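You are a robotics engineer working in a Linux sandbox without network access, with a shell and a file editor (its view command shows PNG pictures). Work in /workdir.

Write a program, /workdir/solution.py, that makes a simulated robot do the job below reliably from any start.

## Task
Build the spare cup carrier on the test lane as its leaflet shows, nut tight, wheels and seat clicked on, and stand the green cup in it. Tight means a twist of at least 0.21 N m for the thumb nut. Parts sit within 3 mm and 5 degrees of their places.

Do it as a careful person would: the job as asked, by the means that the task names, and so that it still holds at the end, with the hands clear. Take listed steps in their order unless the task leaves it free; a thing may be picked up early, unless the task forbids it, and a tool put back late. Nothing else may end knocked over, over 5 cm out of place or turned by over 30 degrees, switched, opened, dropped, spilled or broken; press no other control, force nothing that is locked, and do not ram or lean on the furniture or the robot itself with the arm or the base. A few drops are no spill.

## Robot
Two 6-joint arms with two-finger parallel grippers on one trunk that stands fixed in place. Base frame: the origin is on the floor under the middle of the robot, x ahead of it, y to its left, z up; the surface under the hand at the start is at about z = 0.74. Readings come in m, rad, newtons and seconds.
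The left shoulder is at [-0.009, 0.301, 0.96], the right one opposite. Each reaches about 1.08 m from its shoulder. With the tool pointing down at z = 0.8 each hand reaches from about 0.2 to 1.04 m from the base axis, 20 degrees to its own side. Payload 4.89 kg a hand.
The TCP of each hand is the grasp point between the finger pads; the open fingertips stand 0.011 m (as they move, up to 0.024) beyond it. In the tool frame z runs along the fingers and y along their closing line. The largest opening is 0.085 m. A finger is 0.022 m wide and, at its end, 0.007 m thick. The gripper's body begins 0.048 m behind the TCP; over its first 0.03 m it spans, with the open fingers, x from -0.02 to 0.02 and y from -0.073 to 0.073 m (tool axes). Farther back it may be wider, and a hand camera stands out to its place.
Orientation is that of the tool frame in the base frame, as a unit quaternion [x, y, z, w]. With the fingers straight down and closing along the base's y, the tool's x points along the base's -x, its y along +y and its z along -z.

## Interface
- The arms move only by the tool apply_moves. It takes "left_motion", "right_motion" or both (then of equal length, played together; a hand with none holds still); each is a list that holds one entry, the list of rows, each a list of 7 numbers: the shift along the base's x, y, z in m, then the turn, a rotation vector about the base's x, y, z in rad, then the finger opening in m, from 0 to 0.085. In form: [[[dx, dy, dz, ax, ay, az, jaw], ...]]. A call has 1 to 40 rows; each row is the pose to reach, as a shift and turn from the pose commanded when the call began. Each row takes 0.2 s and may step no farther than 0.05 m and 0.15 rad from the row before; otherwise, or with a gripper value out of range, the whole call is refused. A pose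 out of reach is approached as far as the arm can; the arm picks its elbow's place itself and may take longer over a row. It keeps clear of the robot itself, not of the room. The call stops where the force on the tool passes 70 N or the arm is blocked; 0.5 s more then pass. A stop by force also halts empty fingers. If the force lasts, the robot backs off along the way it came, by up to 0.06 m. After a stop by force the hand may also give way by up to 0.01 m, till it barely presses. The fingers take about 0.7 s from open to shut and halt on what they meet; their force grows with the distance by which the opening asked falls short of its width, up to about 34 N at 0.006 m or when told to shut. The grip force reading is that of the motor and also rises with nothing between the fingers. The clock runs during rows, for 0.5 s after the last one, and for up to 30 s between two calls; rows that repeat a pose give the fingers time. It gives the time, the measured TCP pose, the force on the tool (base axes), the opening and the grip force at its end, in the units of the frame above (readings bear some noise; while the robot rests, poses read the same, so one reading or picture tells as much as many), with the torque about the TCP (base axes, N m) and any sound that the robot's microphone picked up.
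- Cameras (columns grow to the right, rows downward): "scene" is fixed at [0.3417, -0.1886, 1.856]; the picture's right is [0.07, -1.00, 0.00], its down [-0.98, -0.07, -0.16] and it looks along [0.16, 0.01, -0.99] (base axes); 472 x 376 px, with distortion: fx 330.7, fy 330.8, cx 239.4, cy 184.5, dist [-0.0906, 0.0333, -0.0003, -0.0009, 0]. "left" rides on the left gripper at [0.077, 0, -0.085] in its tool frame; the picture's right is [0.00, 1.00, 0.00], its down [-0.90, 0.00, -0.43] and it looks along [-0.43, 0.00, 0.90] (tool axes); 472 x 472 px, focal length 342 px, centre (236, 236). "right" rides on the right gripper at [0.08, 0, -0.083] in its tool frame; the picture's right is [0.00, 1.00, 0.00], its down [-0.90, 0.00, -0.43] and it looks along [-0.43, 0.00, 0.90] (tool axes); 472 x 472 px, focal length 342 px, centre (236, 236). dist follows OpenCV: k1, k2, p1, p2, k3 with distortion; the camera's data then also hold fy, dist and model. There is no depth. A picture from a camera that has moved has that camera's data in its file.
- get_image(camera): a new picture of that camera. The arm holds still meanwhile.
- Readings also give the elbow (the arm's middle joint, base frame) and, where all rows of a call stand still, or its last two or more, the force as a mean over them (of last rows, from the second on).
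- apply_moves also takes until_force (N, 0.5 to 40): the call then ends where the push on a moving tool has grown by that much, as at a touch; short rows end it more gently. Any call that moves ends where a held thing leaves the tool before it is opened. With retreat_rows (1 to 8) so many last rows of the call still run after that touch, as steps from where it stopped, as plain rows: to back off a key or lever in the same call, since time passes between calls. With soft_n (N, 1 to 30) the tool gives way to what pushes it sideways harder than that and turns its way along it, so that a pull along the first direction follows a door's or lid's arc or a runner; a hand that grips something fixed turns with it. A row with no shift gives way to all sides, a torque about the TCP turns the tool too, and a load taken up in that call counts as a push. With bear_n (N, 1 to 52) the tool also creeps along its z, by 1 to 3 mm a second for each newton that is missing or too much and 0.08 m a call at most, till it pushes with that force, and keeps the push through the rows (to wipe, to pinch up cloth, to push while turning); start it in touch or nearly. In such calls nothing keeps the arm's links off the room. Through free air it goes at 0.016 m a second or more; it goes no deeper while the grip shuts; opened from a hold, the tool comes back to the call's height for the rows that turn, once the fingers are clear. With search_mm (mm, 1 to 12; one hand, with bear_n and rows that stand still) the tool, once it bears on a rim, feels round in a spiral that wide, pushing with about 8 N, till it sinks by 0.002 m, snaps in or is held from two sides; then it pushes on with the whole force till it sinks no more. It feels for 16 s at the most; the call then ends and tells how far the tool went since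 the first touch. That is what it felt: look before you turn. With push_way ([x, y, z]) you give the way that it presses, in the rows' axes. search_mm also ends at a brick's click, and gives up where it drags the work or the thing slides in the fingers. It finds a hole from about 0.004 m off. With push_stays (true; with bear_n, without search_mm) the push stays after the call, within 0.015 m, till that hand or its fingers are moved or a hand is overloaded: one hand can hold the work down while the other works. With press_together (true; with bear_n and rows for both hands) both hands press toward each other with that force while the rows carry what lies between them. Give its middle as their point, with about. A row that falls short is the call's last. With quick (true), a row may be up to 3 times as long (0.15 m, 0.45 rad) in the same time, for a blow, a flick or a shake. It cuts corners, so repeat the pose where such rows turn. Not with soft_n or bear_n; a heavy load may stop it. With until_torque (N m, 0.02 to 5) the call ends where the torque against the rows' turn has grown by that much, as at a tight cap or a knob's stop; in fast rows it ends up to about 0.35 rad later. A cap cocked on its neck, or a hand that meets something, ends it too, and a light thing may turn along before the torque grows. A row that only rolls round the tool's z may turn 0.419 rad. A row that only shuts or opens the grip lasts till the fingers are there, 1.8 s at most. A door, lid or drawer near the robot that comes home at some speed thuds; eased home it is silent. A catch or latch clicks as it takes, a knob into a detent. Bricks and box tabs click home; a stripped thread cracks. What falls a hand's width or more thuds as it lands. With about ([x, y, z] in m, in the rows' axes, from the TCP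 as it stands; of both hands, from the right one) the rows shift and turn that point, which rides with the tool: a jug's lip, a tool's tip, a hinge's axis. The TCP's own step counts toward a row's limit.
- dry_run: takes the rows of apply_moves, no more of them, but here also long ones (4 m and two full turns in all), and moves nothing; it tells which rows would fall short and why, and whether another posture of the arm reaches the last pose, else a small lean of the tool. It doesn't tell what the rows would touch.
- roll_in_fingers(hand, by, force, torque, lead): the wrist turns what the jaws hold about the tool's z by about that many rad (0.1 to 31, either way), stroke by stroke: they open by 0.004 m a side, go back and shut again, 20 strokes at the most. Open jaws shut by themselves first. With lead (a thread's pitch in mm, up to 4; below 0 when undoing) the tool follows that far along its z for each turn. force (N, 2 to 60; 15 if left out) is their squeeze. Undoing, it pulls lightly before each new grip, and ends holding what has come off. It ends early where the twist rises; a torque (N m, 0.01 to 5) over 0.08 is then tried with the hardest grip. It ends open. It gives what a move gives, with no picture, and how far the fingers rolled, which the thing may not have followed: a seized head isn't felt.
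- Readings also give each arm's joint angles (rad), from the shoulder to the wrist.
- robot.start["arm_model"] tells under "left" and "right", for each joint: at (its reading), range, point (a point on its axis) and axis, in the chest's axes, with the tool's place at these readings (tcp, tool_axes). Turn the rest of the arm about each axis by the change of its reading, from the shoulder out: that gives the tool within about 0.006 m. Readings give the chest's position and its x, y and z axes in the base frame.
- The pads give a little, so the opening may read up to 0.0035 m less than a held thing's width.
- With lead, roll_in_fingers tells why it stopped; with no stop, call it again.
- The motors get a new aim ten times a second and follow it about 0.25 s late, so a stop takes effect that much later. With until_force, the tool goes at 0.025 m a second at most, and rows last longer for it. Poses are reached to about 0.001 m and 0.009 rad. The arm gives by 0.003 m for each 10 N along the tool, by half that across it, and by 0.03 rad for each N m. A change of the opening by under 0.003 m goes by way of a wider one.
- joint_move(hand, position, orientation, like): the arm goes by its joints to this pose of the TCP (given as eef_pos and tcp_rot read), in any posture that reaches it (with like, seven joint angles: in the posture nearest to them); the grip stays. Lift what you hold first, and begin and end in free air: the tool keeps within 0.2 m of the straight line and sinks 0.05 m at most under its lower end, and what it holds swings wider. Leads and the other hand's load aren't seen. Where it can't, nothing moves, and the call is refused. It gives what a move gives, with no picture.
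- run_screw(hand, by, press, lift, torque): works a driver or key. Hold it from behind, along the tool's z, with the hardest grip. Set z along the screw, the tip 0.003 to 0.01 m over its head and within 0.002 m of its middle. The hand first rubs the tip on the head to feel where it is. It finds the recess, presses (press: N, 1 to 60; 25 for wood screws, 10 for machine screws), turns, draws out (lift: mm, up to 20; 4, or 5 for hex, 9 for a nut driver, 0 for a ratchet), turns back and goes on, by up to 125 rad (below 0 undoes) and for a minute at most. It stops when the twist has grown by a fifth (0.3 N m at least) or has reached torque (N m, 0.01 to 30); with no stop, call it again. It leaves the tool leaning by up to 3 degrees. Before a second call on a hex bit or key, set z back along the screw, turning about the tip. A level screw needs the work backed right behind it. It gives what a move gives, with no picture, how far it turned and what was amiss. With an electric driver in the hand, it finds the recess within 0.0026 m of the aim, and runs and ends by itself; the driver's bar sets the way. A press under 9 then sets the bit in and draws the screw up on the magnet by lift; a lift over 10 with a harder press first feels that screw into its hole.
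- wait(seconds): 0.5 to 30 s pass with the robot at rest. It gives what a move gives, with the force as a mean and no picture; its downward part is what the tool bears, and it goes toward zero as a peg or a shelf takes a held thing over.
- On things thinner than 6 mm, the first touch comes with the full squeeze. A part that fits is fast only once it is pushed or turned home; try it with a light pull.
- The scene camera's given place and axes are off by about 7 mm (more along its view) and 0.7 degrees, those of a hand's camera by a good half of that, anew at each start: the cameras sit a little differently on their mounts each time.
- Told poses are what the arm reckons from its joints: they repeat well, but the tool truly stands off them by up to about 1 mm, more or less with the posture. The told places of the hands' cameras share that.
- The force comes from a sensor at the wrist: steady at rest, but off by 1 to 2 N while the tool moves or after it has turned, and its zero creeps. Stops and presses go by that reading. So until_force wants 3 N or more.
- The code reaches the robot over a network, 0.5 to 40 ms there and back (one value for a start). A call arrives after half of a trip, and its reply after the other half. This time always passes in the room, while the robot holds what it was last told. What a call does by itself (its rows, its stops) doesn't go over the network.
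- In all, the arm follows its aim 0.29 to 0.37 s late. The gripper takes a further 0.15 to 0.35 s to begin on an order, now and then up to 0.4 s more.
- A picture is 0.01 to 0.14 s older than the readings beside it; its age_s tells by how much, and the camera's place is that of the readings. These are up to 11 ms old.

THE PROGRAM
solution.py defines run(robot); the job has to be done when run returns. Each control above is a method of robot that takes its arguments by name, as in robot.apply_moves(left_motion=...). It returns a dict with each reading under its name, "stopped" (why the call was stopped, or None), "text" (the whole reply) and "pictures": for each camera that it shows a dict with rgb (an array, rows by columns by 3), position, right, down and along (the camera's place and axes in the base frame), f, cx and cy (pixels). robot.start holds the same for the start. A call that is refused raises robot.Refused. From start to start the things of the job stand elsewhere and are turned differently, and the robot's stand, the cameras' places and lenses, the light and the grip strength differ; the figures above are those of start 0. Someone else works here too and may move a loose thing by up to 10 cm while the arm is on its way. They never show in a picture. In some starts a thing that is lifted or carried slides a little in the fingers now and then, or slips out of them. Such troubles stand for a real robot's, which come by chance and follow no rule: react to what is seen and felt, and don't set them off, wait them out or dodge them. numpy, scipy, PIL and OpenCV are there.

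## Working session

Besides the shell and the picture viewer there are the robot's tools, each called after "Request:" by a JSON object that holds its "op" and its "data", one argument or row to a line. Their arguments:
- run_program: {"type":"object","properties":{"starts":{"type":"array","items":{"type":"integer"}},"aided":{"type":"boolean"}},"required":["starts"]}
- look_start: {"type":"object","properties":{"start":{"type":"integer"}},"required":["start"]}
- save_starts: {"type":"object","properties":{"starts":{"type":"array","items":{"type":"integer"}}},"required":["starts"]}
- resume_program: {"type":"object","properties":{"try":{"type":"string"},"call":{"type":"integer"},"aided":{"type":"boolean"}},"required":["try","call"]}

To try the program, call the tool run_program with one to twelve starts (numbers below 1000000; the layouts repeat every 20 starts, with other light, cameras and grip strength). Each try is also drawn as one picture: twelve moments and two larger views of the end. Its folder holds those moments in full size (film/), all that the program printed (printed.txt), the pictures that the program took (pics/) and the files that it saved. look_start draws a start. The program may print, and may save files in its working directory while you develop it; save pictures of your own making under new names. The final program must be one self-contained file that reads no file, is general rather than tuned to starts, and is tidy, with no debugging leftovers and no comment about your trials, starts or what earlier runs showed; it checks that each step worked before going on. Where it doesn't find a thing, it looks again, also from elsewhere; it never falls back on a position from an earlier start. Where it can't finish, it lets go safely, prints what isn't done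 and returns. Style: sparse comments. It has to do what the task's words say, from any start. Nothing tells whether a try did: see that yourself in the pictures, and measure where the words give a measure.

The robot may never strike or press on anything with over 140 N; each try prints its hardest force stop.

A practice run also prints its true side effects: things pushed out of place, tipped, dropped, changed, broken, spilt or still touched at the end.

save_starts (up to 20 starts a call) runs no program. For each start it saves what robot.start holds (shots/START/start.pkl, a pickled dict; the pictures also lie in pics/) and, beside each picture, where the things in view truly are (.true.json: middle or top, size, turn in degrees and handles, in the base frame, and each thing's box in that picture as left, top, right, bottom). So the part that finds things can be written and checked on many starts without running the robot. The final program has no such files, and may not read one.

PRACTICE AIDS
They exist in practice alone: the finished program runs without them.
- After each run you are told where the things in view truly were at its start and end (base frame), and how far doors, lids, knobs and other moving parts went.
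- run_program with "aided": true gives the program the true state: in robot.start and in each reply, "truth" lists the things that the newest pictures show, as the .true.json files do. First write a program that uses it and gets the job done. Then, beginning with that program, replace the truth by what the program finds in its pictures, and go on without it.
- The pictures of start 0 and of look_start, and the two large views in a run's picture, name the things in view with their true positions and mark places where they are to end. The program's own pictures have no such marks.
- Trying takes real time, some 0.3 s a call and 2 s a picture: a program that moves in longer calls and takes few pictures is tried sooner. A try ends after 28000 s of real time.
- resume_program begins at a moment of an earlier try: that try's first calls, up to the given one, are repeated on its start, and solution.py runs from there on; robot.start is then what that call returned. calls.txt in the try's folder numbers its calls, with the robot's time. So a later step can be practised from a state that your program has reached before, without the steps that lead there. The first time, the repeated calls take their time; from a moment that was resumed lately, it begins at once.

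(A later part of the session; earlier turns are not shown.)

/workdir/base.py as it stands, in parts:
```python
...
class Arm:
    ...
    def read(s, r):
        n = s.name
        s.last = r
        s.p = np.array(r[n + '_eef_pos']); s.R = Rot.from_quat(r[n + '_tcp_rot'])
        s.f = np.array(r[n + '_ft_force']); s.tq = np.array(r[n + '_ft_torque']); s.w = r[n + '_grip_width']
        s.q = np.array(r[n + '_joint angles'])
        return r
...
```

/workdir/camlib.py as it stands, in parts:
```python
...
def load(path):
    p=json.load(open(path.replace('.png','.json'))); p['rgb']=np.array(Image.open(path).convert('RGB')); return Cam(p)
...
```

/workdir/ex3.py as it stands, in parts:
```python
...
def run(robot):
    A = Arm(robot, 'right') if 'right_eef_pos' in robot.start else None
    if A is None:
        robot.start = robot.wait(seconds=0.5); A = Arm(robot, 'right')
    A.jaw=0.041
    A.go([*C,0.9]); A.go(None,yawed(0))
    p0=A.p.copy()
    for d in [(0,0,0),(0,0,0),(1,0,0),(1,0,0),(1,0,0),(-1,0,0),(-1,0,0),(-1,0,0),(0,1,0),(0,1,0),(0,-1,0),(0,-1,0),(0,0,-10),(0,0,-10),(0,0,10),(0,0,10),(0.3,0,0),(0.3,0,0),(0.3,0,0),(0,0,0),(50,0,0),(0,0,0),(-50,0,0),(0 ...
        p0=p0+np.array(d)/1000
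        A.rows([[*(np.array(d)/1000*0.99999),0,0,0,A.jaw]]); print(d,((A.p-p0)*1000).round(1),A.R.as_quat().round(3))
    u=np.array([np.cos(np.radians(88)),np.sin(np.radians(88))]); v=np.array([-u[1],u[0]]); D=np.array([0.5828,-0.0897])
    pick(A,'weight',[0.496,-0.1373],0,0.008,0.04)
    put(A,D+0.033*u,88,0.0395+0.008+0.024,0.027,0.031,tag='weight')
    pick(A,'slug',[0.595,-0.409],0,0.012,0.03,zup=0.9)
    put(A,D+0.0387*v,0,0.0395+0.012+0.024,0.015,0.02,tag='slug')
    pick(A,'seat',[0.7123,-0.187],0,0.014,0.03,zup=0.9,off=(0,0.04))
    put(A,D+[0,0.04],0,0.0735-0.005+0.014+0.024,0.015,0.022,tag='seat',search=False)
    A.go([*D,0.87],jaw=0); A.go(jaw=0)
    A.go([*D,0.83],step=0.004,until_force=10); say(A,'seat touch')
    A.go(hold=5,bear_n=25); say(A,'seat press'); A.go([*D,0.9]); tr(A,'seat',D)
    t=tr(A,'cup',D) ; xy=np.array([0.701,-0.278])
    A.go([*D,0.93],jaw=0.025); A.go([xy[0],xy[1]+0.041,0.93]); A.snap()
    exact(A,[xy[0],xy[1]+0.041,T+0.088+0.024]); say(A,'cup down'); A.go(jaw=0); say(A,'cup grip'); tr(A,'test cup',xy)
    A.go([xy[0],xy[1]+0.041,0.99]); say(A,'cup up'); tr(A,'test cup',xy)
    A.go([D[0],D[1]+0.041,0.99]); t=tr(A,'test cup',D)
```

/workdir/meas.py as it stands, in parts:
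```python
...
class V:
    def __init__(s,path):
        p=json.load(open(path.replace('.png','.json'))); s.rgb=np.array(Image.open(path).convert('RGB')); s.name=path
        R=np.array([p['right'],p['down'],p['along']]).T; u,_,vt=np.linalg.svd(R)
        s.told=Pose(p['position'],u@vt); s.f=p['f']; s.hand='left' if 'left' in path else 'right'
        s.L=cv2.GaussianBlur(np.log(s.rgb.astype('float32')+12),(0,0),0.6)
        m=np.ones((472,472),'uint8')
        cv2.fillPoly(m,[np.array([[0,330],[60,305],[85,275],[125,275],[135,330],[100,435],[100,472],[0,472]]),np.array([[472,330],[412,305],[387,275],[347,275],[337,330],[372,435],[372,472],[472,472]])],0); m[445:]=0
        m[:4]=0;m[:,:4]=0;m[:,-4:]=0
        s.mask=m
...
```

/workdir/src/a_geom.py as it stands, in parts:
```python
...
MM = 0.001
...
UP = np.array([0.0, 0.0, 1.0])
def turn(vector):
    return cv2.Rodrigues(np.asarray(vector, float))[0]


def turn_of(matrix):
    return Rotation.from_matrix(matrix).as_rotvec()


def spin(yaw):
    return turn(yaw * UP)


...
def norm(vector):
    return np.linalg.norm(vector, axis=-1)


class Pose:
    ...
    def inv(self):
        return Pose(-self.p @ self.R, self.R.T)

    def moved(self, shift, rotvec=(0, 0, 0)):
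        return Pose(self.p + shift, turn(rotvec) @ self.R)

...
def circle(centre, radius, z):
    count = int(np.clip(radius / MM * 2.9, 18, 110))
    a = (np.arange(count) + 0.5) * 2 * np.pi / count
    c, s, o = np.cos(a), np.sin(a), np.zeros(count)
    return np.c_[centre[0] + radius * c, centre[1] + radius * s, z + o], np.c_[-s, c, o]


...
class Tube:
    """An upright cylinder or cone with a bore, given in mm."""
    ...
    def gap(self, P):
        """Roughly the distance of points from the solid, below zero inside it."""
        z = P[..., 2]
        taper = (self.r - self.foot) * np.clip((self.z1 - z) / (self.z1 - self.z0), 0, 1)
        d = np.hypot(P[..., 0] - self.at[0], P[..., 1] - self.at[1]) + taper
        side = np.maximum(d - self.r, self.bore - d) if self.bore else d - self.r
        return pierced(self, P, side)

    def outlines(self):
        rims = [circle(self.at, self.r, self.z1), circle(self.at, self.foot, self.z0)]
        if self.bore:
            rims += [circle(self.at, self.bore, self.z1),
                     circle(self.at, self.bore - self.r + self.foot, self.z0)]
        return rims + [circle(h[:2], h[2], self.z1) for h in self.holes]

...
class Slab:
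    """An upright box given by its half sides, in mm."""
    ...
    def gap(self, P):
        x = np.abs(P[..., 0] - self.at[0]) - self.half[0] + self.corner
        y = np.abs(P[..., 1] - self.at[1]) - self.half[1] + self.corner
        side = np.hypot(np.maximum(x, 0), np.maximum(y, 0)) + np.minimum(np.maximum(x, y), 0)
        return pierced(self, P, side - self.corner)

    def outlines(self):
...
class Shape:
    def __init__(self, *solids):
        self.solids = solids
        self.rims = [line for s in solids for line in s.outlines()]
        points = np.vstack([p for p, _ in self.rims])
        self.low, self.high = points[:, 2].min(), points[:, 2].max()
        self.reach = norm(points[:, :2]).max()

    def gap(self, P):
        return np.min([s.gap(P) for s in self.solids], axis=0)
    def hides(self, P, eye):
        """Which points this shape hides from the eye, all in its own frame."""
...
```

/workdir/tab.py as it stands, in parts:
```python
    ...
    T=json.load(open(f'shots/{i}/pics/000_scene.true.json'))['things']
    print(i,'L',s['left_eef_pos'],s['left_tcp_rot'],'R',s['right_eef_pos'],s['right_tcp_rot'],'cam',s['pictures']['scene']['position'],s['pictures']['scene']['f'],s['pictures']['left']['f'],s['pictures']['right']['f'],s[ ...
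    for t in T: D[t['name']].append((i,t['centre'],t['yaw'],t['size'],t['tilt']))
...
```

View /workdir/m1.png

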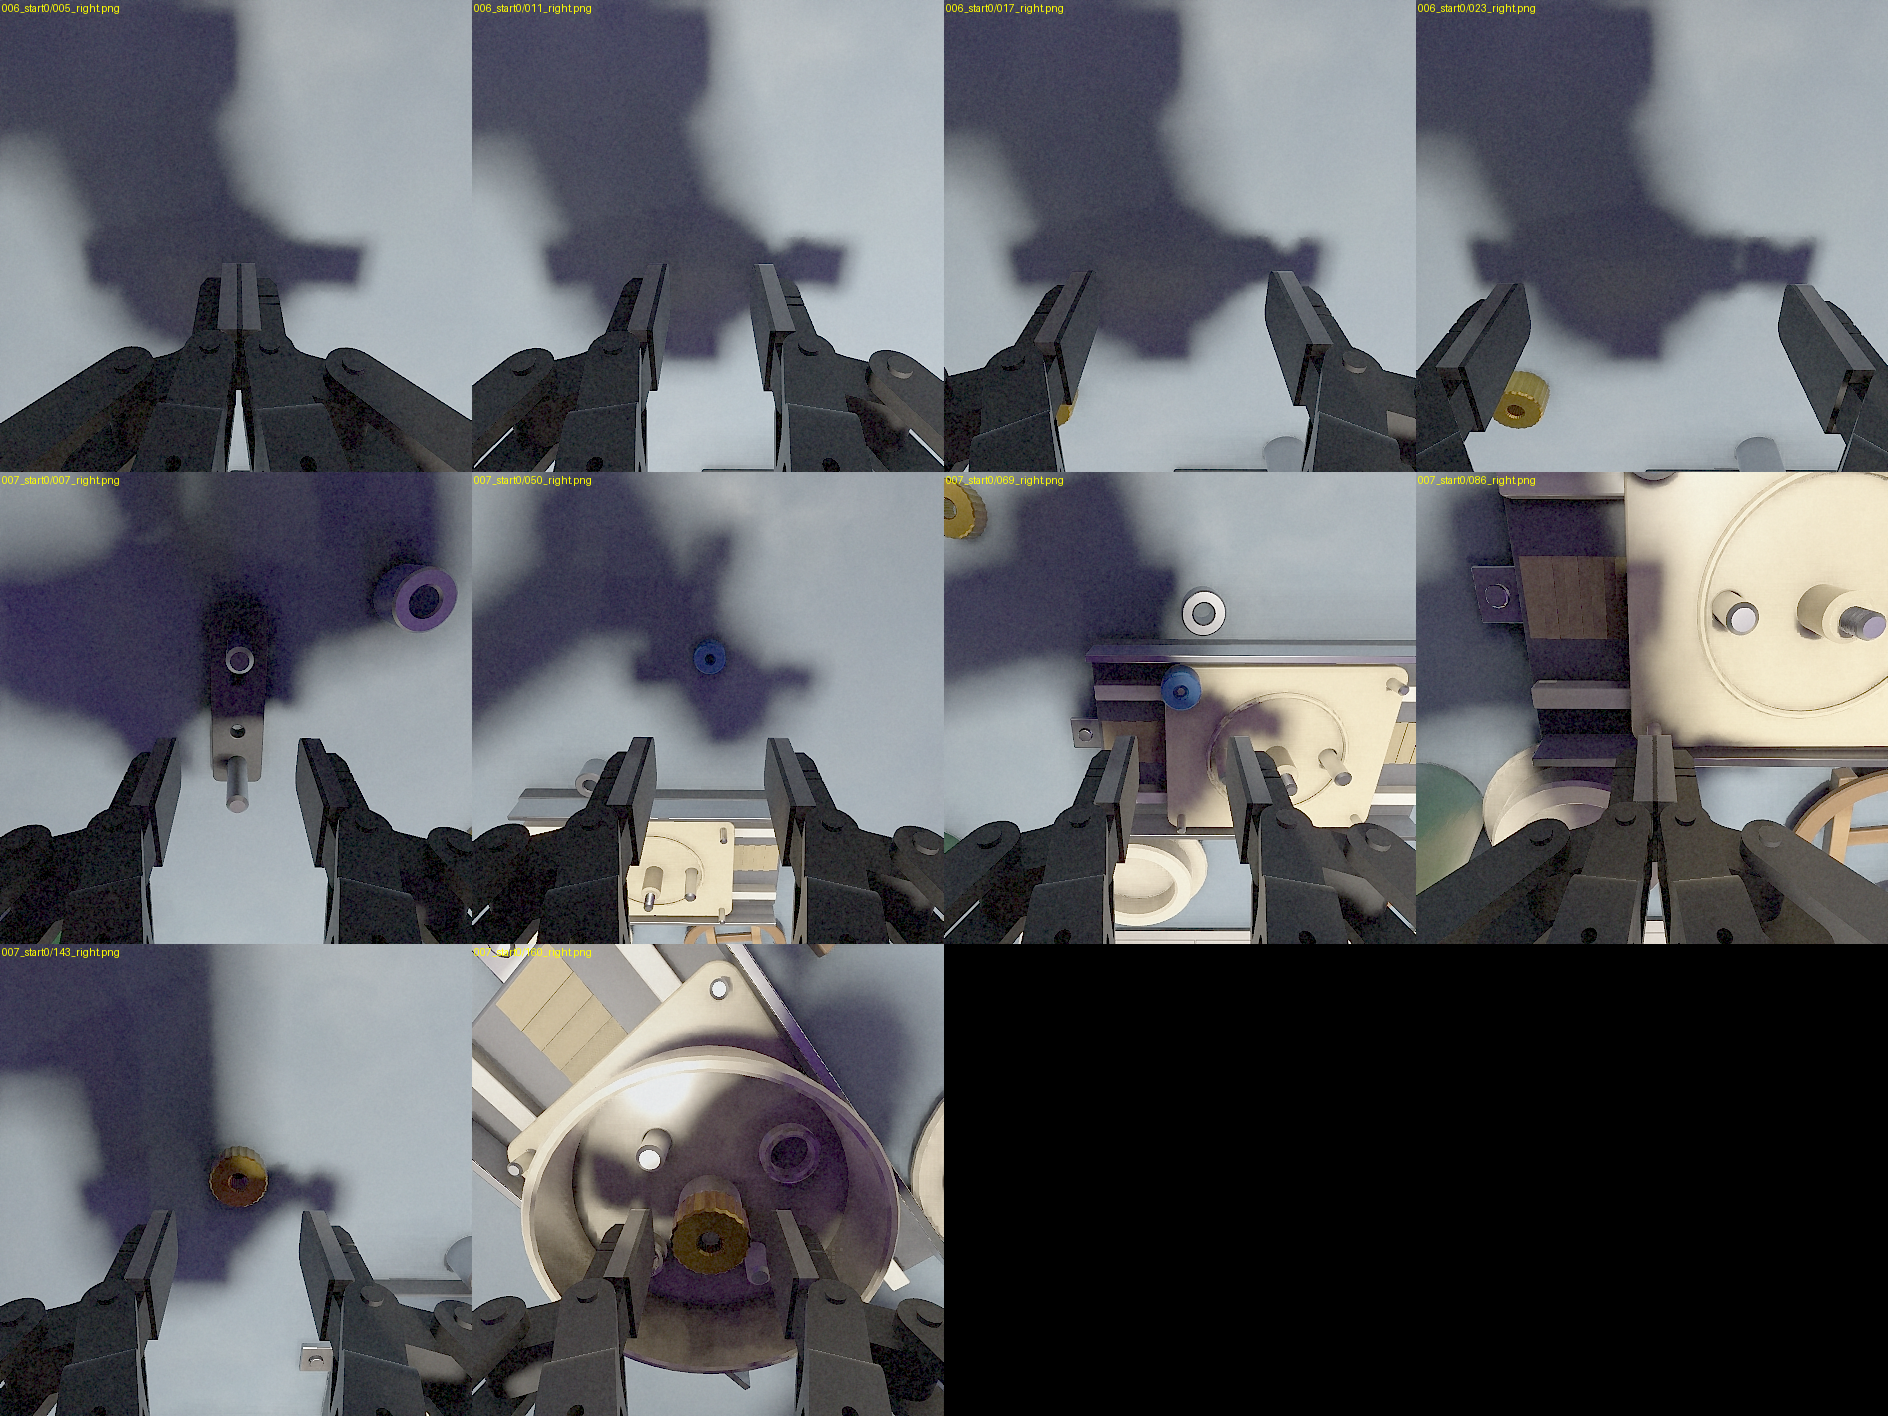

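```bash
cd /workdir; cat > src/b_parts.py <<'E'


SIDES = (-1, 1)
CORNERS = [(60 * a, 50 * b) for a in SIDES for b in SIDES]
SHAPES = {
    'lane': Shape(Slab(112.5, 67, 0, 14),
                  *[Slab(112.5, 5, 14, 23.7, (0, 40 * s)) for s in SIDES],
                  *[Slab(112.5, 2, 14, 35, (0, 65 * s)) for s in SIDES],
                  Slab(112.3, 16, 13, 14.4),
                  *[Tube(2.8, 14.4, 20, (14 * s, 0)) for s in SIDES],
                  *[Slab(9.2, 11, 0, 4, (121.7 * s, 0)) for s in SIDES]),
    'clamp': Shape(Slab(45, 13, 0, 9.4, corner=4, holes=[(14 * s, 0, 3.9) for s in SIDES]),
                   *[Tube(4.9, 9.4, 42, (33 * s, 0)) for s in SIDES]),
    'sled': Shape(Slab(69.5, 59.5, 0, 6.4, corner=9, holes=[(33 * s, 0, 5.7) for s in SIDES]),
                  Tube(44.2, 6.4, 8, bore=42.6), Tube(8, 6.4, 27), Tube(3.6, 27, 41),
                  *[Tube(2.9, 6.4, 19, at) for at in CORNERS]),
    'wheel': Shape(Tube(10.7, 0, 14, bore=3.8)),
    'seal': Shape(Tube(56.9, 0, 5, bore=45)),
    'drum': Shape(Tube(60.8, 0, 38, bore=56.7),
                  Tube(56.7, 0, 4, bore=8.5, holes=[(33 * s, 0, 5.7) for s in SIDES]),
                  Tube(12.5, 4, 17, bore=8.5), *[Tube(10.3, 4, 9, (0, 38.6 * s), bore=8.4) for s in SIDES]),
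    'nut': Shape(Tube(13.5, 0, 14, bore=4.8)),
    'weight': Shape(Tube(12.1, 0, 22, bore=6.2)),
    'slug': Shape(Tube(6.9, 0, 26)),
    'seat': Shape(Tube(56, 0, 5), Tube(60.8, 5, 7.5), Tube(46.4, 7.5, 28, bore=35.5)),
    'cup': Shape(Tube(44.2, 103, 106, bore=42), Tube(42.7, 0, 103, bore=42, foot=29.6)),
    'leaflet': Shape(Slab(148, 210, -1, 0, (148, 0))),
}


def fingertip(jaw):
    """How far the fingertips stand beyond the TCP."""
    return np.sqrt((57.15 * MM) ** 2 - (jaw / 2 - 5.5 * MM) ** 2) - 32.85 * MM


def finger_sections(jaw, side):
    """Cross-sections of one finger and its links from the tip back, as corners in the tool frame."""
    tip, face = fingertip(jaw) / MM, jaw / 2 / MM
    cuts = [(tip, 11, face, face + 7.5), (tip - 36, 11, face, face + 13.5),
            (tip - 39, 15, face - 1, face + 20), (tip - 45, 19.5, face - 2, face + 31),
            (tip - 58, 19.5, max(face - 14, 0), min(face + 46, 73)), (-78, 20, 0, 73)]
    return np.array([[(x, side * a, z), (x, side * b, z), (-x, side * b, z), (-x, side * a, z)]
                     for z, x, a, b in cuts]) * MM
E
cat > src/c_vision.py <<'E'


class View:
    """One picture of a hand's camera, with its edges."""

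    def __init__(self, picture, arm):
        axes = np.array([picture['right'], picture['down'], picture['along']]).T
        self.told = Pose(picture['position'], Rotation.from_matrix(axes).as_matrix())
        self.arm, self.jaw = arm, arm.width
        self.f, self.centre = picture['f'], np.array([picture['cx'], picture['cy']]) - 0.5
        self.rgb = np.asarray(picture['rgb'], np.float32)[..., :3]
        self.log = cv2.GaussianBlur(np.log(self.rgb + 12), (0, 0), 0.6)
        smooth = cv2.GaussianBlur(self.log, (0, 0), 0.6)
        slope = cv2.Sobel(smooth, -1, 1, 0, scale=1 / 8) + 1j * cv2.Sobel(smooth, -1, 0, 1, scale=1 / 8)
        doubled = np.mean(slope ** 2, axis=2)
        size = np.sqrt(np.abs(doubled))
        grain = cv2.medianBlur(np.clip(size * 2000, 0, 255).astype(np.uint8), 31) / np.float32(2000)
        self.grain = np.hypot(np.minimum(grain, 0.03), 0.004)
        crest = np.maximum(size - 0.8 * cv2.GaussianBlur(size, (0, 0), 2.5), 0) ** 2
        self.lines = doubled / (size ** 2 + 1e-12) * crest / (crest + (1.5 * self.grain) ** 2)
        self.light = cv2.GaussianBlur(self.rgb.mean(axis=2), (0, 0), 4)
        self.free = self.beside_fingers()

    @property
    def pose(self):
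        return self.told * self.arm.mount_error

    @property
    def tool(self):
        return self.told * self.arm.mount.inv()

    def pixels(self, P):
        q = self.pose.inv()(P)
        return q[..., :2] / np.maximum(q[..., 2:], 0.01) * self.f + self.centre

    def beside_fingers(self):
        free = np.zeros(self.light.shape, np.uint8)
        free[2:-25, 2:-2] = 1
        for side in SIDES:
            cuts = self.pixels(self.tool(finger_sections(self.jaw, side))).round().astype(np.int32)
            for pair in zip(cuts, cuts[1:]):
                cv2.fillConvexPoly(free, cv2.convexHull(np.vstack(pair)), 0)
        return cv2.erode(free, np.ones((7, 7) if self.arm.calibrated else (25, 9), np.uint8))

    def at(self, image, uv):
        col = np.clip(np.rint(uv[..., 0]).astype(int), 0, image.shape[1] - 1)
        row = np.clip(np.rint(uv[..., 1]).astype(int), 0, image.shape[0] - 1)
        return image[row, col]

    def sees(self, P, others=()):
        seen = self.at(self.free, self.pixels(P)) > 0
        for shape, pose in others:
            if seen.any():
                seen[seen] = ~shape.hides(pose.inv()(P[seen]), pose.inv()(self.pose.p))
        return seen

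    def edges(self, shape, pose, others=()):
        """The visible edge points of a shape, with their pixels and their normals in the picture."""
        P, along = shape.edges(pose.inv()(self.pose.p))
        P, along = pose(P), along @ pose.R.T
        seen = self.sees(P, [(shape, pose), *others])
        P, uv = P[seen], self.pixels(P[seen])
        way = self.pixels(P + 1e-4 * along[seen]) - uv
        return P, uv, way[:, ::-1] * [-1, 1] / norm(way)[:, None]

    def seek(self, uv, normal, span):
        """How far along each normal the picture's edge lies, and how clear it is."""
        steps = np.arange(-span - 1, span + 1.01, 0.5)
        along = normal[:, ::-1] * [-1, 1]
        profile = 0
        for aside in (-1.5, 0, 1.5):
            grid = uv[:, None] + steps[:, None] * normal[:, None] + aside * along[:, None]
            profile = profile + cv2.remap(self.log, grid.astype(np.float32), None, cv2.INTER_CUBIC) / 3
        slope, steps = norm(profile[:, 2:] - profile[:, :-2]), steps[2:-2]
        before, here, after = slope[:, :-2], slope[:, 1:-1], slope[:, 2:]
        merit = ((here >= after) & (here > before)) * np.minimum(here, 0.5) * np.exp(-1.4 * (steps / span) ** 2)
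        best = np.arange(len(uv)), merit.argmax(axis=1)
        a, b, c = before[best], here[best], after[best]
        shift = steps[best[1]] + np.clip(0.25 * (a - c) / np.minimum(a - 2 * b + c, -1e-6), -0.5, 0.5)
        return shift, (merit[best] > 0) * b ** 2 / (b ** 2 + 0.08 ** 2 + (5 * self.at(self.grain, uv)) ** 2)

    def plan_lines(self):
        """Edge directions as they would run on a level plane, and how much each pixel counts."""
        rows, cols = np.indices(self.light.shape, np.float32)
        angle = np.angle(self.lines) / 2
        c, s = np.cos(angle), np.sin(angle)
        lean = -(c * (cols - self.centre[0]) + s * (rows - self.centre[1])) / self.f
        normal = np.dstack([c, s, lean]) @ self.pose.R[:2].T
        lines = np.abs(self.lines) * np.exp(2j * np.arctan2(normal[..., 1], normal[..., 0]))
        weight = self.free * np.clip(self.light / 50, 0.1, 1)
        return np.dstack([lines.real * weight, lines.imag * weight, weight]).astype(np.float32)


def support(shape, pose, views, others=(), shifts=np.zeros((1, 3))):
    """For each shift of the shape, how well the pictures show its edges (1 at best)."""
    total, count = np.zeros(len(shifts)), np.full(len(shifts), 3.0)
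    for view in views:
        P, _, normal = view.edges(shape, pose, others)
        uv = view.pixels(P + shifts[:, None])
        weight = view.at(view.free, uv) * np.clip(view.at(view.light, uv) / 50, 0.1, 1)
        total += np.sum(weight * (view.at(view.lines, uv) * (normal @ [1, -1j]) ** 2).real, axis=1)
        count += weight.sum(axis=1)
    return total / count


def fit(shape, pose, views, loose, others=(), spans=(3, 2.5, 2, 1.5, 1.5), axes=np.eye(3), prior=None):
    """Moves a shape onto the pictures' edges; loose tells how far it may shift and turn about the axes."""
    frame = np.kron(np.eye(2), axes)
    stiffness = frame @ np.diag(1 / np.square(loose)) @ frame.T
    prior = prior or pose
    for span in spans:
        H, g = stiffness.copy(), stiffness @ np.r_[prior.p - pose.p, turn_of(prior.R @ pose.R.T)]
        for view in views:
            P, uv, normal = view.edges(shape, pose, others)
            if len(P) < 4:
                continue
            shift, weight = view.seek(uv, normal, span)
            weight *= 0.4 / (1 + (shift / (0.4 * span)) ** 2)
            q = view.pose.inv()(P)
            pull = np.c_[normal, -np.sum(normal * q[:, :2], axis=1) / q[:, 2]] * view.f / q[:, 2:] @ view.pose.R.T
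            J = np.c_[pull, np.cross(P - pose.p, pull)]
            H += J.T @ (J * weight[:, None])
            g += J.T @ (weight * shift)
        step = np.linalg.solve(H, g)
        pose = pose.moved(step[:3], step[3:])
    return pose, H


class Plan:
    """The edges of several pictures laid over each other on level planes."""

    def __init__(self, views, low, high, cell):
        self.views = [(view, view.plan_lines()) for view in views]
        self.low, self.cell = np.array(low, float), cell
        self.size = np.ceil((np.array(high) - low) / cell).astype(int)
        self.levels = {}

    def level(self, z):
        if z not in self.levels:
            total = np.zeros((*self.size, 3), np.float32)
            for view, lines in self.views:
                camera = np.array([[view.f, 0, view.centre[0]], [0, view.f, view.centre[1]], [0, 0, 1]])
                plane = np.c_[[0, self.cell, 0], [self.cell, 0, 0], np.r_[self.low, z] - view.pose.p]
                warp = camera @ view.pose.R.T @ plane
                blurred = cv2.GaussianBlur(lines, (0, 0), 0.4 * self.cell * view.f / abs(plane[2, 2]))
                ahead = np.add.outer(warp[2, 1] * np.arange(self.size[0]), warp[2, 0] * np.arange(self.size[1]))
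                total += (ahead + warp[2, 2] > 0)[..., None] * cv2.warpPerspective(
                    blurred, warp, tuple(self.size[::-1]), flags=cv2.INTER_LINEAR | cv2.WARP_INVERSE_MAP)
            self.levels[z] = total / np.maximum(total[..., 2:], 0.5)
        return self.levels[z]

    def match(self, rims, base, yaw):
        """How well level rims, turned by yaw, fit the edges at each place."""
        reach = int(max(norm(P[:, :2]).max() for P, _ in rims) / self.cell) + 2
        stamps = {}
        for P, along in rims:
            stamp = stamps.setdefault(round(base + P[0, 2], 3), np.zeros((2 * reach + 1,) * 2 + (3,), np.float32))
            cells = np.rint(P @ spin(yaw).T / self.cell).astype(int) + reach
            doubled = -((along[:, 0] + 1j * along[:, 1]) * np.exp(1j * yaw)) ** 2
            np.add.at(stamp, (cells[:, 0], cells[:, 1]), np.c_[doubled.real, doubled.imag, np.ones(len(P))])
        real, imag, seen = (sum(cv2.filter2D(self.level(z)[..., k], -1, stamp[..., k], borderType=cv2.BORDER_CONSTANT)
                                for z, stamp in stamps.items()) for k in range(3))
        return (real + imag) / np.maximum(seen, 0.6 * sum(len(P) for P, _ in rims))

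    def search(self, rims, base, yaws, count, apart):
        """The best few places for level rims."""
        best, turned = np.full(self.size, -1.0), np.zeros(self.size)
        for yaw in yaws:
            score = self.match(rims, base, yaw)
            turned[score > best] = yaw
            best = np.maximum(best, score)
        peaks = np.argwhere((best == ndimage.maximum_filter(best, int(apart / self.cell) | 1)) & (best > 0.1))
        peaks = sorted(map(tuple, peaks), key=lambda cell: -best[cell])[:count]
        return [(best[cell], Pose([*(self.low + self.cell * np.array(cell)), base], spin(turned[cell])))
                for cell in peaks]
E
python3 - <<'E'
import re
s=open('/workdir/src/a_geom.py').read()
s=s.replace("""        self.low, self.high = points[:, 2].min(), points[:, 2].max()
""","""        self.low, self.high = points[:, 2].min(), points[:, 2].max()
        self.tops = [(P, along) for s in solids for P, along in s.outlines()
                     if P[0, 2] == s.z1 and (self.gap(P + 1.5 * MM * UP) > 0.5 * MM).mean() > 0.5]
""")
open('/workdir/src/a_geom.py','w').write(s)
E
cat > dev.py <<'E'
import glob,json,pickle,sys,time
for f in sorted(glob.glob('/workdir/src/[a-y]_*.py')): exec(compile(open(f).read(),f,'exec'))
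from PIL import Image
np.set_printoptions(precision=4,suppress=True,linewidth=170)
class FakeArm:
    def __init__(s,start,side,err=None):
        p=start['pictures'][side]
        tool=Pose(start[side+'_eef_pos'],Rotation.from_quat(start[side+'_tcp_rot']).as_matrix())
        s.mount=tool.inv()*Pose(p['position'],Rotation.from_matrix(np.array([p['right'],p['down'],p['along']]).T).as_matrix())
        s.mount_error=Pose([0,0,0]) if err is None else Pose(np.array(err[:3])*MM,turn(np.array(err[3:])*MM)); s.calibrated=err is not None; s.width=0.085
def pic(path):
    p=json.load(open(path.replace('.png','.json'))); p['rgb']=np.array(Image.open(path).convert('RGB')); return p
def shot(i): return pickle.load(open(f'/workdir/shots/{i%20}/start.pkl','rb'))
def truth(i): return json.load(open(f'/workdir/shots/{i%20}/pics/000_scene.true.json'))['things']
def draw(v,items=(),gamma=0.6,k=1,crop=None,N=472,mask=True):
    im=(255*(v.rgb/255.)**gamma).astype('uint8')
    if mask:
        e=(cv2.dilate(v.free,np.ones((3,3),'uint8'))!=v.free); im[e]=(0,255,255)
    A=np.array([[k,0,0],[0,k,0]],float)
    if crop is not None:
        uv=v.pixels(crop[1](np.vstack([p for p,_ in crop[0].rims]))).clip(0,472)
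        m=(uv.max(0)+uv.min(0))/2; hs=(uv.max(0)-uv.min(0)).max()/2+14; k=N/2/hs
        A=np.array([[k,0,N/2-k*m[0]],[0,k,N/2-k*m[1]]])
    else: N=int(472*k)
    im=cv2.warpAffine(im,A,(N,N),flags=cv2.INTER_CUBIC)
    for j,(sh,ps) in enumerate(items):
        _,uv,_=v.edges(sh,ps)
        for u in uv@A[:,:2].T+A[:,2]: cv2.circle(im,tuple((u*16).astype(int).tolist()),13,[(255,0,0),(0,255,0),(255,255,0)][j%3 if crop is not None else 0],-1,cv2.LINE_AA,4)
    return im
def sheet(ims,cols,out='/workdir/m1.png',labels=None):
    ims=[np.ascontiguousarray(i) for i in ims]
    if labels:
        for i,l in zip(ims,labels): cv2.putText(i,str(l),(3,13),0,0.45,(255,255,0),1,cv2.LINE_AA)
    ims=ims+[ims[0]*0]*(-len(ims)%cols)
    Image.fromarray(np.vstack([np.hstack(ims[i:i+cols]) for i in range(0,len(ims),cols)])).save(out)
E
cat > t1.py <<'E'
from dev import *
s=shot(0); A=FakeArm(s,'right',[-0.07,9.15,5.85,5.29,-1.87,-8.03]); ims=[]
for n,w in (('005',0),('011',.03),('017',.06),('023',.085)):
    A.width=w; ims.append(draw(View(pic(f'runs/006_start0/pics/{n}_right.png'),A),gamma=0.45))
for i in (0,1,6,9):
  for side in ('left','right'):
    s=shot(i); t=time.time(); v=View(s['pictures'][side],FakeArm(s,side)); 
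    hsv=np.dstack([(np.angle(v.lines)+np.pi)*90/np.pi,np.full((472,472),200),np.abs(v.lines)*255*(0.4+0.6*v.free)]).astype('uint8'); ims.append(cv2.cvtColor(hsv,cv2.COLOR_HSV2RGB))
print(time.time()-t)
sheet(ims,4)
E
python3 t1.py
```

```text
0.03591465950012207
```

View /workdir/m1.png

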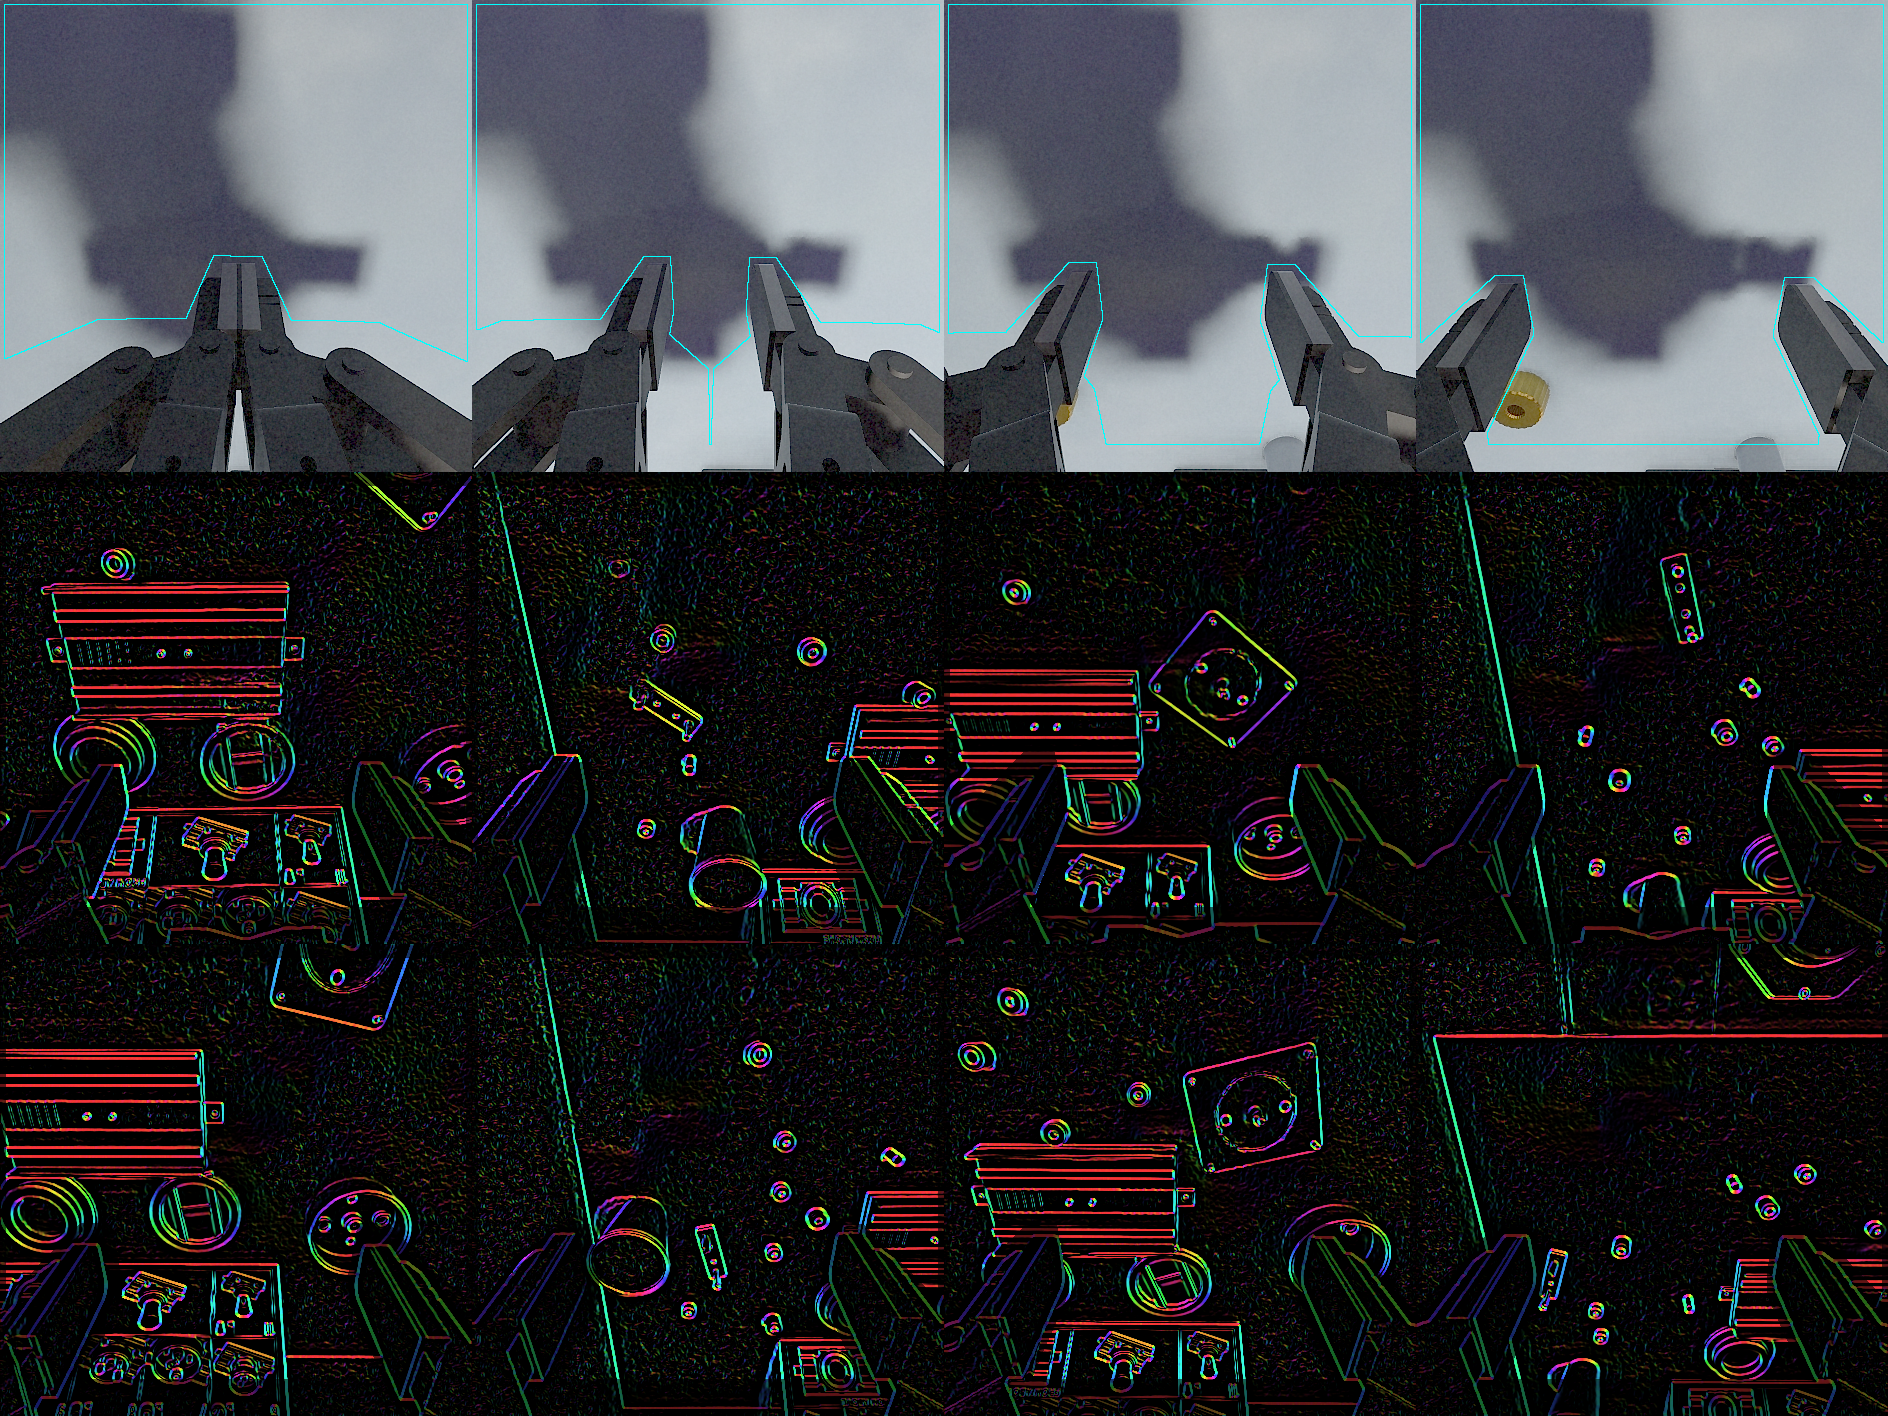

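```bash
cd /workdir; python3 - <<'E'
s=open('src/b_parts.py').read()
a=s.index("    cuts = [(tip"); b=s.index("    return np.array([[(x, side")
s=s[:a]+"""    inward = face - 6
    cuts = [(tip, 11, face, face + 7.5), (tip - 12, 11, face, face + 11), (tip - 37, 11, face, face + 14),
            (tip - 39, 14, face, face + 15), (tip - 45, 14, face, face + 28),
            (tip - 53, 14, face - 0.15 * inward, face + 33), (tip - 60, 19.5, face - 0.3 * inward, min(face + 40, 73)),
            (-78, 20, 6, 73)]
"""+s[b:]
open('src/b_parts.py','w').write(s)
E
cat > t2.py <<'E'
from dev import *
ims=[];lab=[];out={}
L=SHAPES['lane']
for i in range(20):
    s=shot(i); v=View(s['pictures']['left'],FakeArm(s,'left')); t=time.time()
    P=Plan([v],(0.3,-0.6),(1.2,0.5),2*MM)
    c=P.search(L.tops,TABLE,np.radians(np.arange(0,180,3)),3,0.03)
    t1=time.time()-t
    p,H=fit(L,c[0][1],[v],[.01,.01,.01,.02,.02,.05],spans=(4,3,3,2,2,1.5))
    print(i,[(round(a,2),b.p[:2].round(3).tolist(),round(np.degrees(b.yaw))) for a,b in c],'fit',p.p,round(np.degrees(p.yaw),1),support(L,p,[v]),round(t1,1),round(time.time()-t,1))
    ims.append(draw(v,[(L,p)],k=0.8)); lab.append(i); out[i]=p.p
sheet(ims,5,labels=lab); pickle.dump(out,open('lanes.pkl','wb'))
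E
python3 t2.py
```

```text
0 [(np.float64(0.34), [0.584, -0.088], 90), (np.float64(0.27), [0.584, -0.068], 90), (np.float64(0.18), [0.616, -0.088], 90)] fit [ 0.5849 -0.0886  0.7351] 90.5 [0.5389] 9.4 9.5
1 [(np.float64(0.42), [0.682, -0.134], 90), (np.float64(0.34), [0.682, -0.162], 90), (np.float64(0.24), [0.656, -0.134], 90)] fit [ 0.6833 -0.136   0.7369] 89.8 [0.5141] 9.6 9.7
2 [(np.float64(0.37), [0.828, -0.09], 90), (np.float64(0.29), [0.828, -0.07], 90), (np.float64(0.22), [0.792, -0.09], 90)] fit [ 0.8305 -0.0925  0.7375] 89.6 [0.5201] 9.8 9.9
3 [(np.float64(0.44), [0.678, -0.138], 90), (np.float64(0.33), [0.678, -0.156], 90), (np.float64(0.27), [0.678, -0.222], 90)] fit [ 0.6799 -0.1389  0.7374] 90.1 [0.5959] 9.0 9.0
4 [(np.float64(0.43), [0.588, -0.138], 90), (np.float64(0.34), [0.588, -0.184], 90), (np.float64(0.34), [0.588, -0.116], 90)] fit [ 0.5887 -0.1391  0.7384] 90.1 [0.5774] 10.4 10.4
5 [(np.float64(0.48), [0.632, -0.09], 90), (np.float64(0.37), [0.632, -0.11], 90), (np.float64(0.37), [0.632, -0.064], 90)] fit [ 0.6307 -0.0889  0.7431] 89.3 [0.6236] 10.6 10.7
6 [(np.float64(0.47), [0.582, -0.09], 90), (np.float64(0.4), [0.582, -0.108], 90), (np.float64(0.24), [0.554, -0.086], 90)] fit [ 0.5828 -0.0904  0.7377] 89.8 [0.6932] 10.4 10.5
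7 [(np.float64(0.44), [0.73, -0.086], 90), (np.float64(0.33), [0.73, -0.06], 90), (np.float64(0.28), [0.704, -0.082], 90)] fit [ 0.73   -0.087   0.7399] 89.6 [0.6388] 9.9 10.0
8 [(np.float64(0.49), [0.73, -0.09], 90), (np.float64(0.23), [0.754, -0.09], 90), (np.float64(0.22), [0.798, -0.088], 90)] fit [ 0.7279 -0.0883  0.7433] 90.0 [0.5902] 10.4 10.5
9 [(np.float64(0.46), [0.68, -0.188], 90), (np.float64(0.29), [0.68, -0.252], 90), (np.float64(0.21), [0.654, -0.188], 90)] fit [ 0.6811 -0.1879  0.7389] 89.7 [0.6143] 11.3 11.4
10 [(np.float64(0.44), [0.636, -0.088], 90), (np.float64(0.36), [0.636, -0.108], 90), (np.float64(0.35), [0.636, -0.062], 90)] fit [ 0.6329 -0.0868  0.7466] 89.7 [0.6305] 10.4 10.5
11 [(np.float64(0.41), [0.68, -0.09], 90), (np.float64(0.36), [0.68, -0.108], 90), (np.float64(0.31), [0.68, -0.064], 90)] fit [ 0.6781 -0.0895  0.7443] 90.0 [0.5933] 9.7 9.8
12 [(np.float64(0.43), [0.678, -0.09], 90), (np.float64(0.35), [0.678, -0.062], 90), (np.float64(0.34), [0.678, -0.138], 90)] fit [ 0.6752 -0.0883  0.7448] 89.8 [0.6065] 9.6 9.7
13 [(np.float64(0.46), [0.678, -0.136], 90), (np.float64(0.36), [0.678, -0.16], 90), (np.float64(0.27), [0.652, -0.136], 90)] fit [ 0.6771 -0.1372  0.7408] 90.0 [0.5459] 9.8 9.9
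14 [(np.float64(0.42), [0.634, -0.088], 90), (np.float64(0.31), [0.634, -0.116], 90), (np.float64(0.21), [0.602, -0.088], 90)] fit [ 0.6347 -0.0892  0.7351] 89.3 [0.7042] 9.4 9.5
15 [(np.float64(0.48), [0.632, -0.088], 90), (np.float64(0.23), [0.664, -0.086], 90), (np.float64(0.23), [0.58, -0.084], 90)] fit [ 0.6315 -0.0873  0.7403] 90.3 [0.744] 9.9 10.0
16 [(np.float64(0.46), [0.736, -0.09], 90), (np.float64(0.25), [0.71, -0.084], 90), (np.float64(0.2), [0.804, -0.114], 90)] fit [ 0.733  -0.0885  0.7451] 89.9 [0.6486] 9.1 9.2
17 [(np.float64(0.42), [0.732, -0.088], 90), (np.float64(0.31), [0.732, -0.062], 90), (np.float64(0.3), [0.732, -0.136], 90)] fit [ 0.7312 -0.0876  0.7431] 89.7 [0.5674] 9.8 9.9
18 [(np.float64(0.44), [0.634, -0.1], 90), (np.float64(0.38), [0.634, -0.12], 90), (np.float64(0.37), [0.634, -0.148], 90)] fit [ 0.6315 -0.0985  0.7455] 89.8 [0.6222] 10.0 10.1
19 [(np.float64(0.43), [0.634, -0.136], 90), (np.float64(0.35), [0.634, -0.156], 90), (np.float64(0.24), [0.608, -0.136], 90)] fit [ 0.6363 -0.1382  0.7341] 89.8 [0.5116] 9.7 9.8
```

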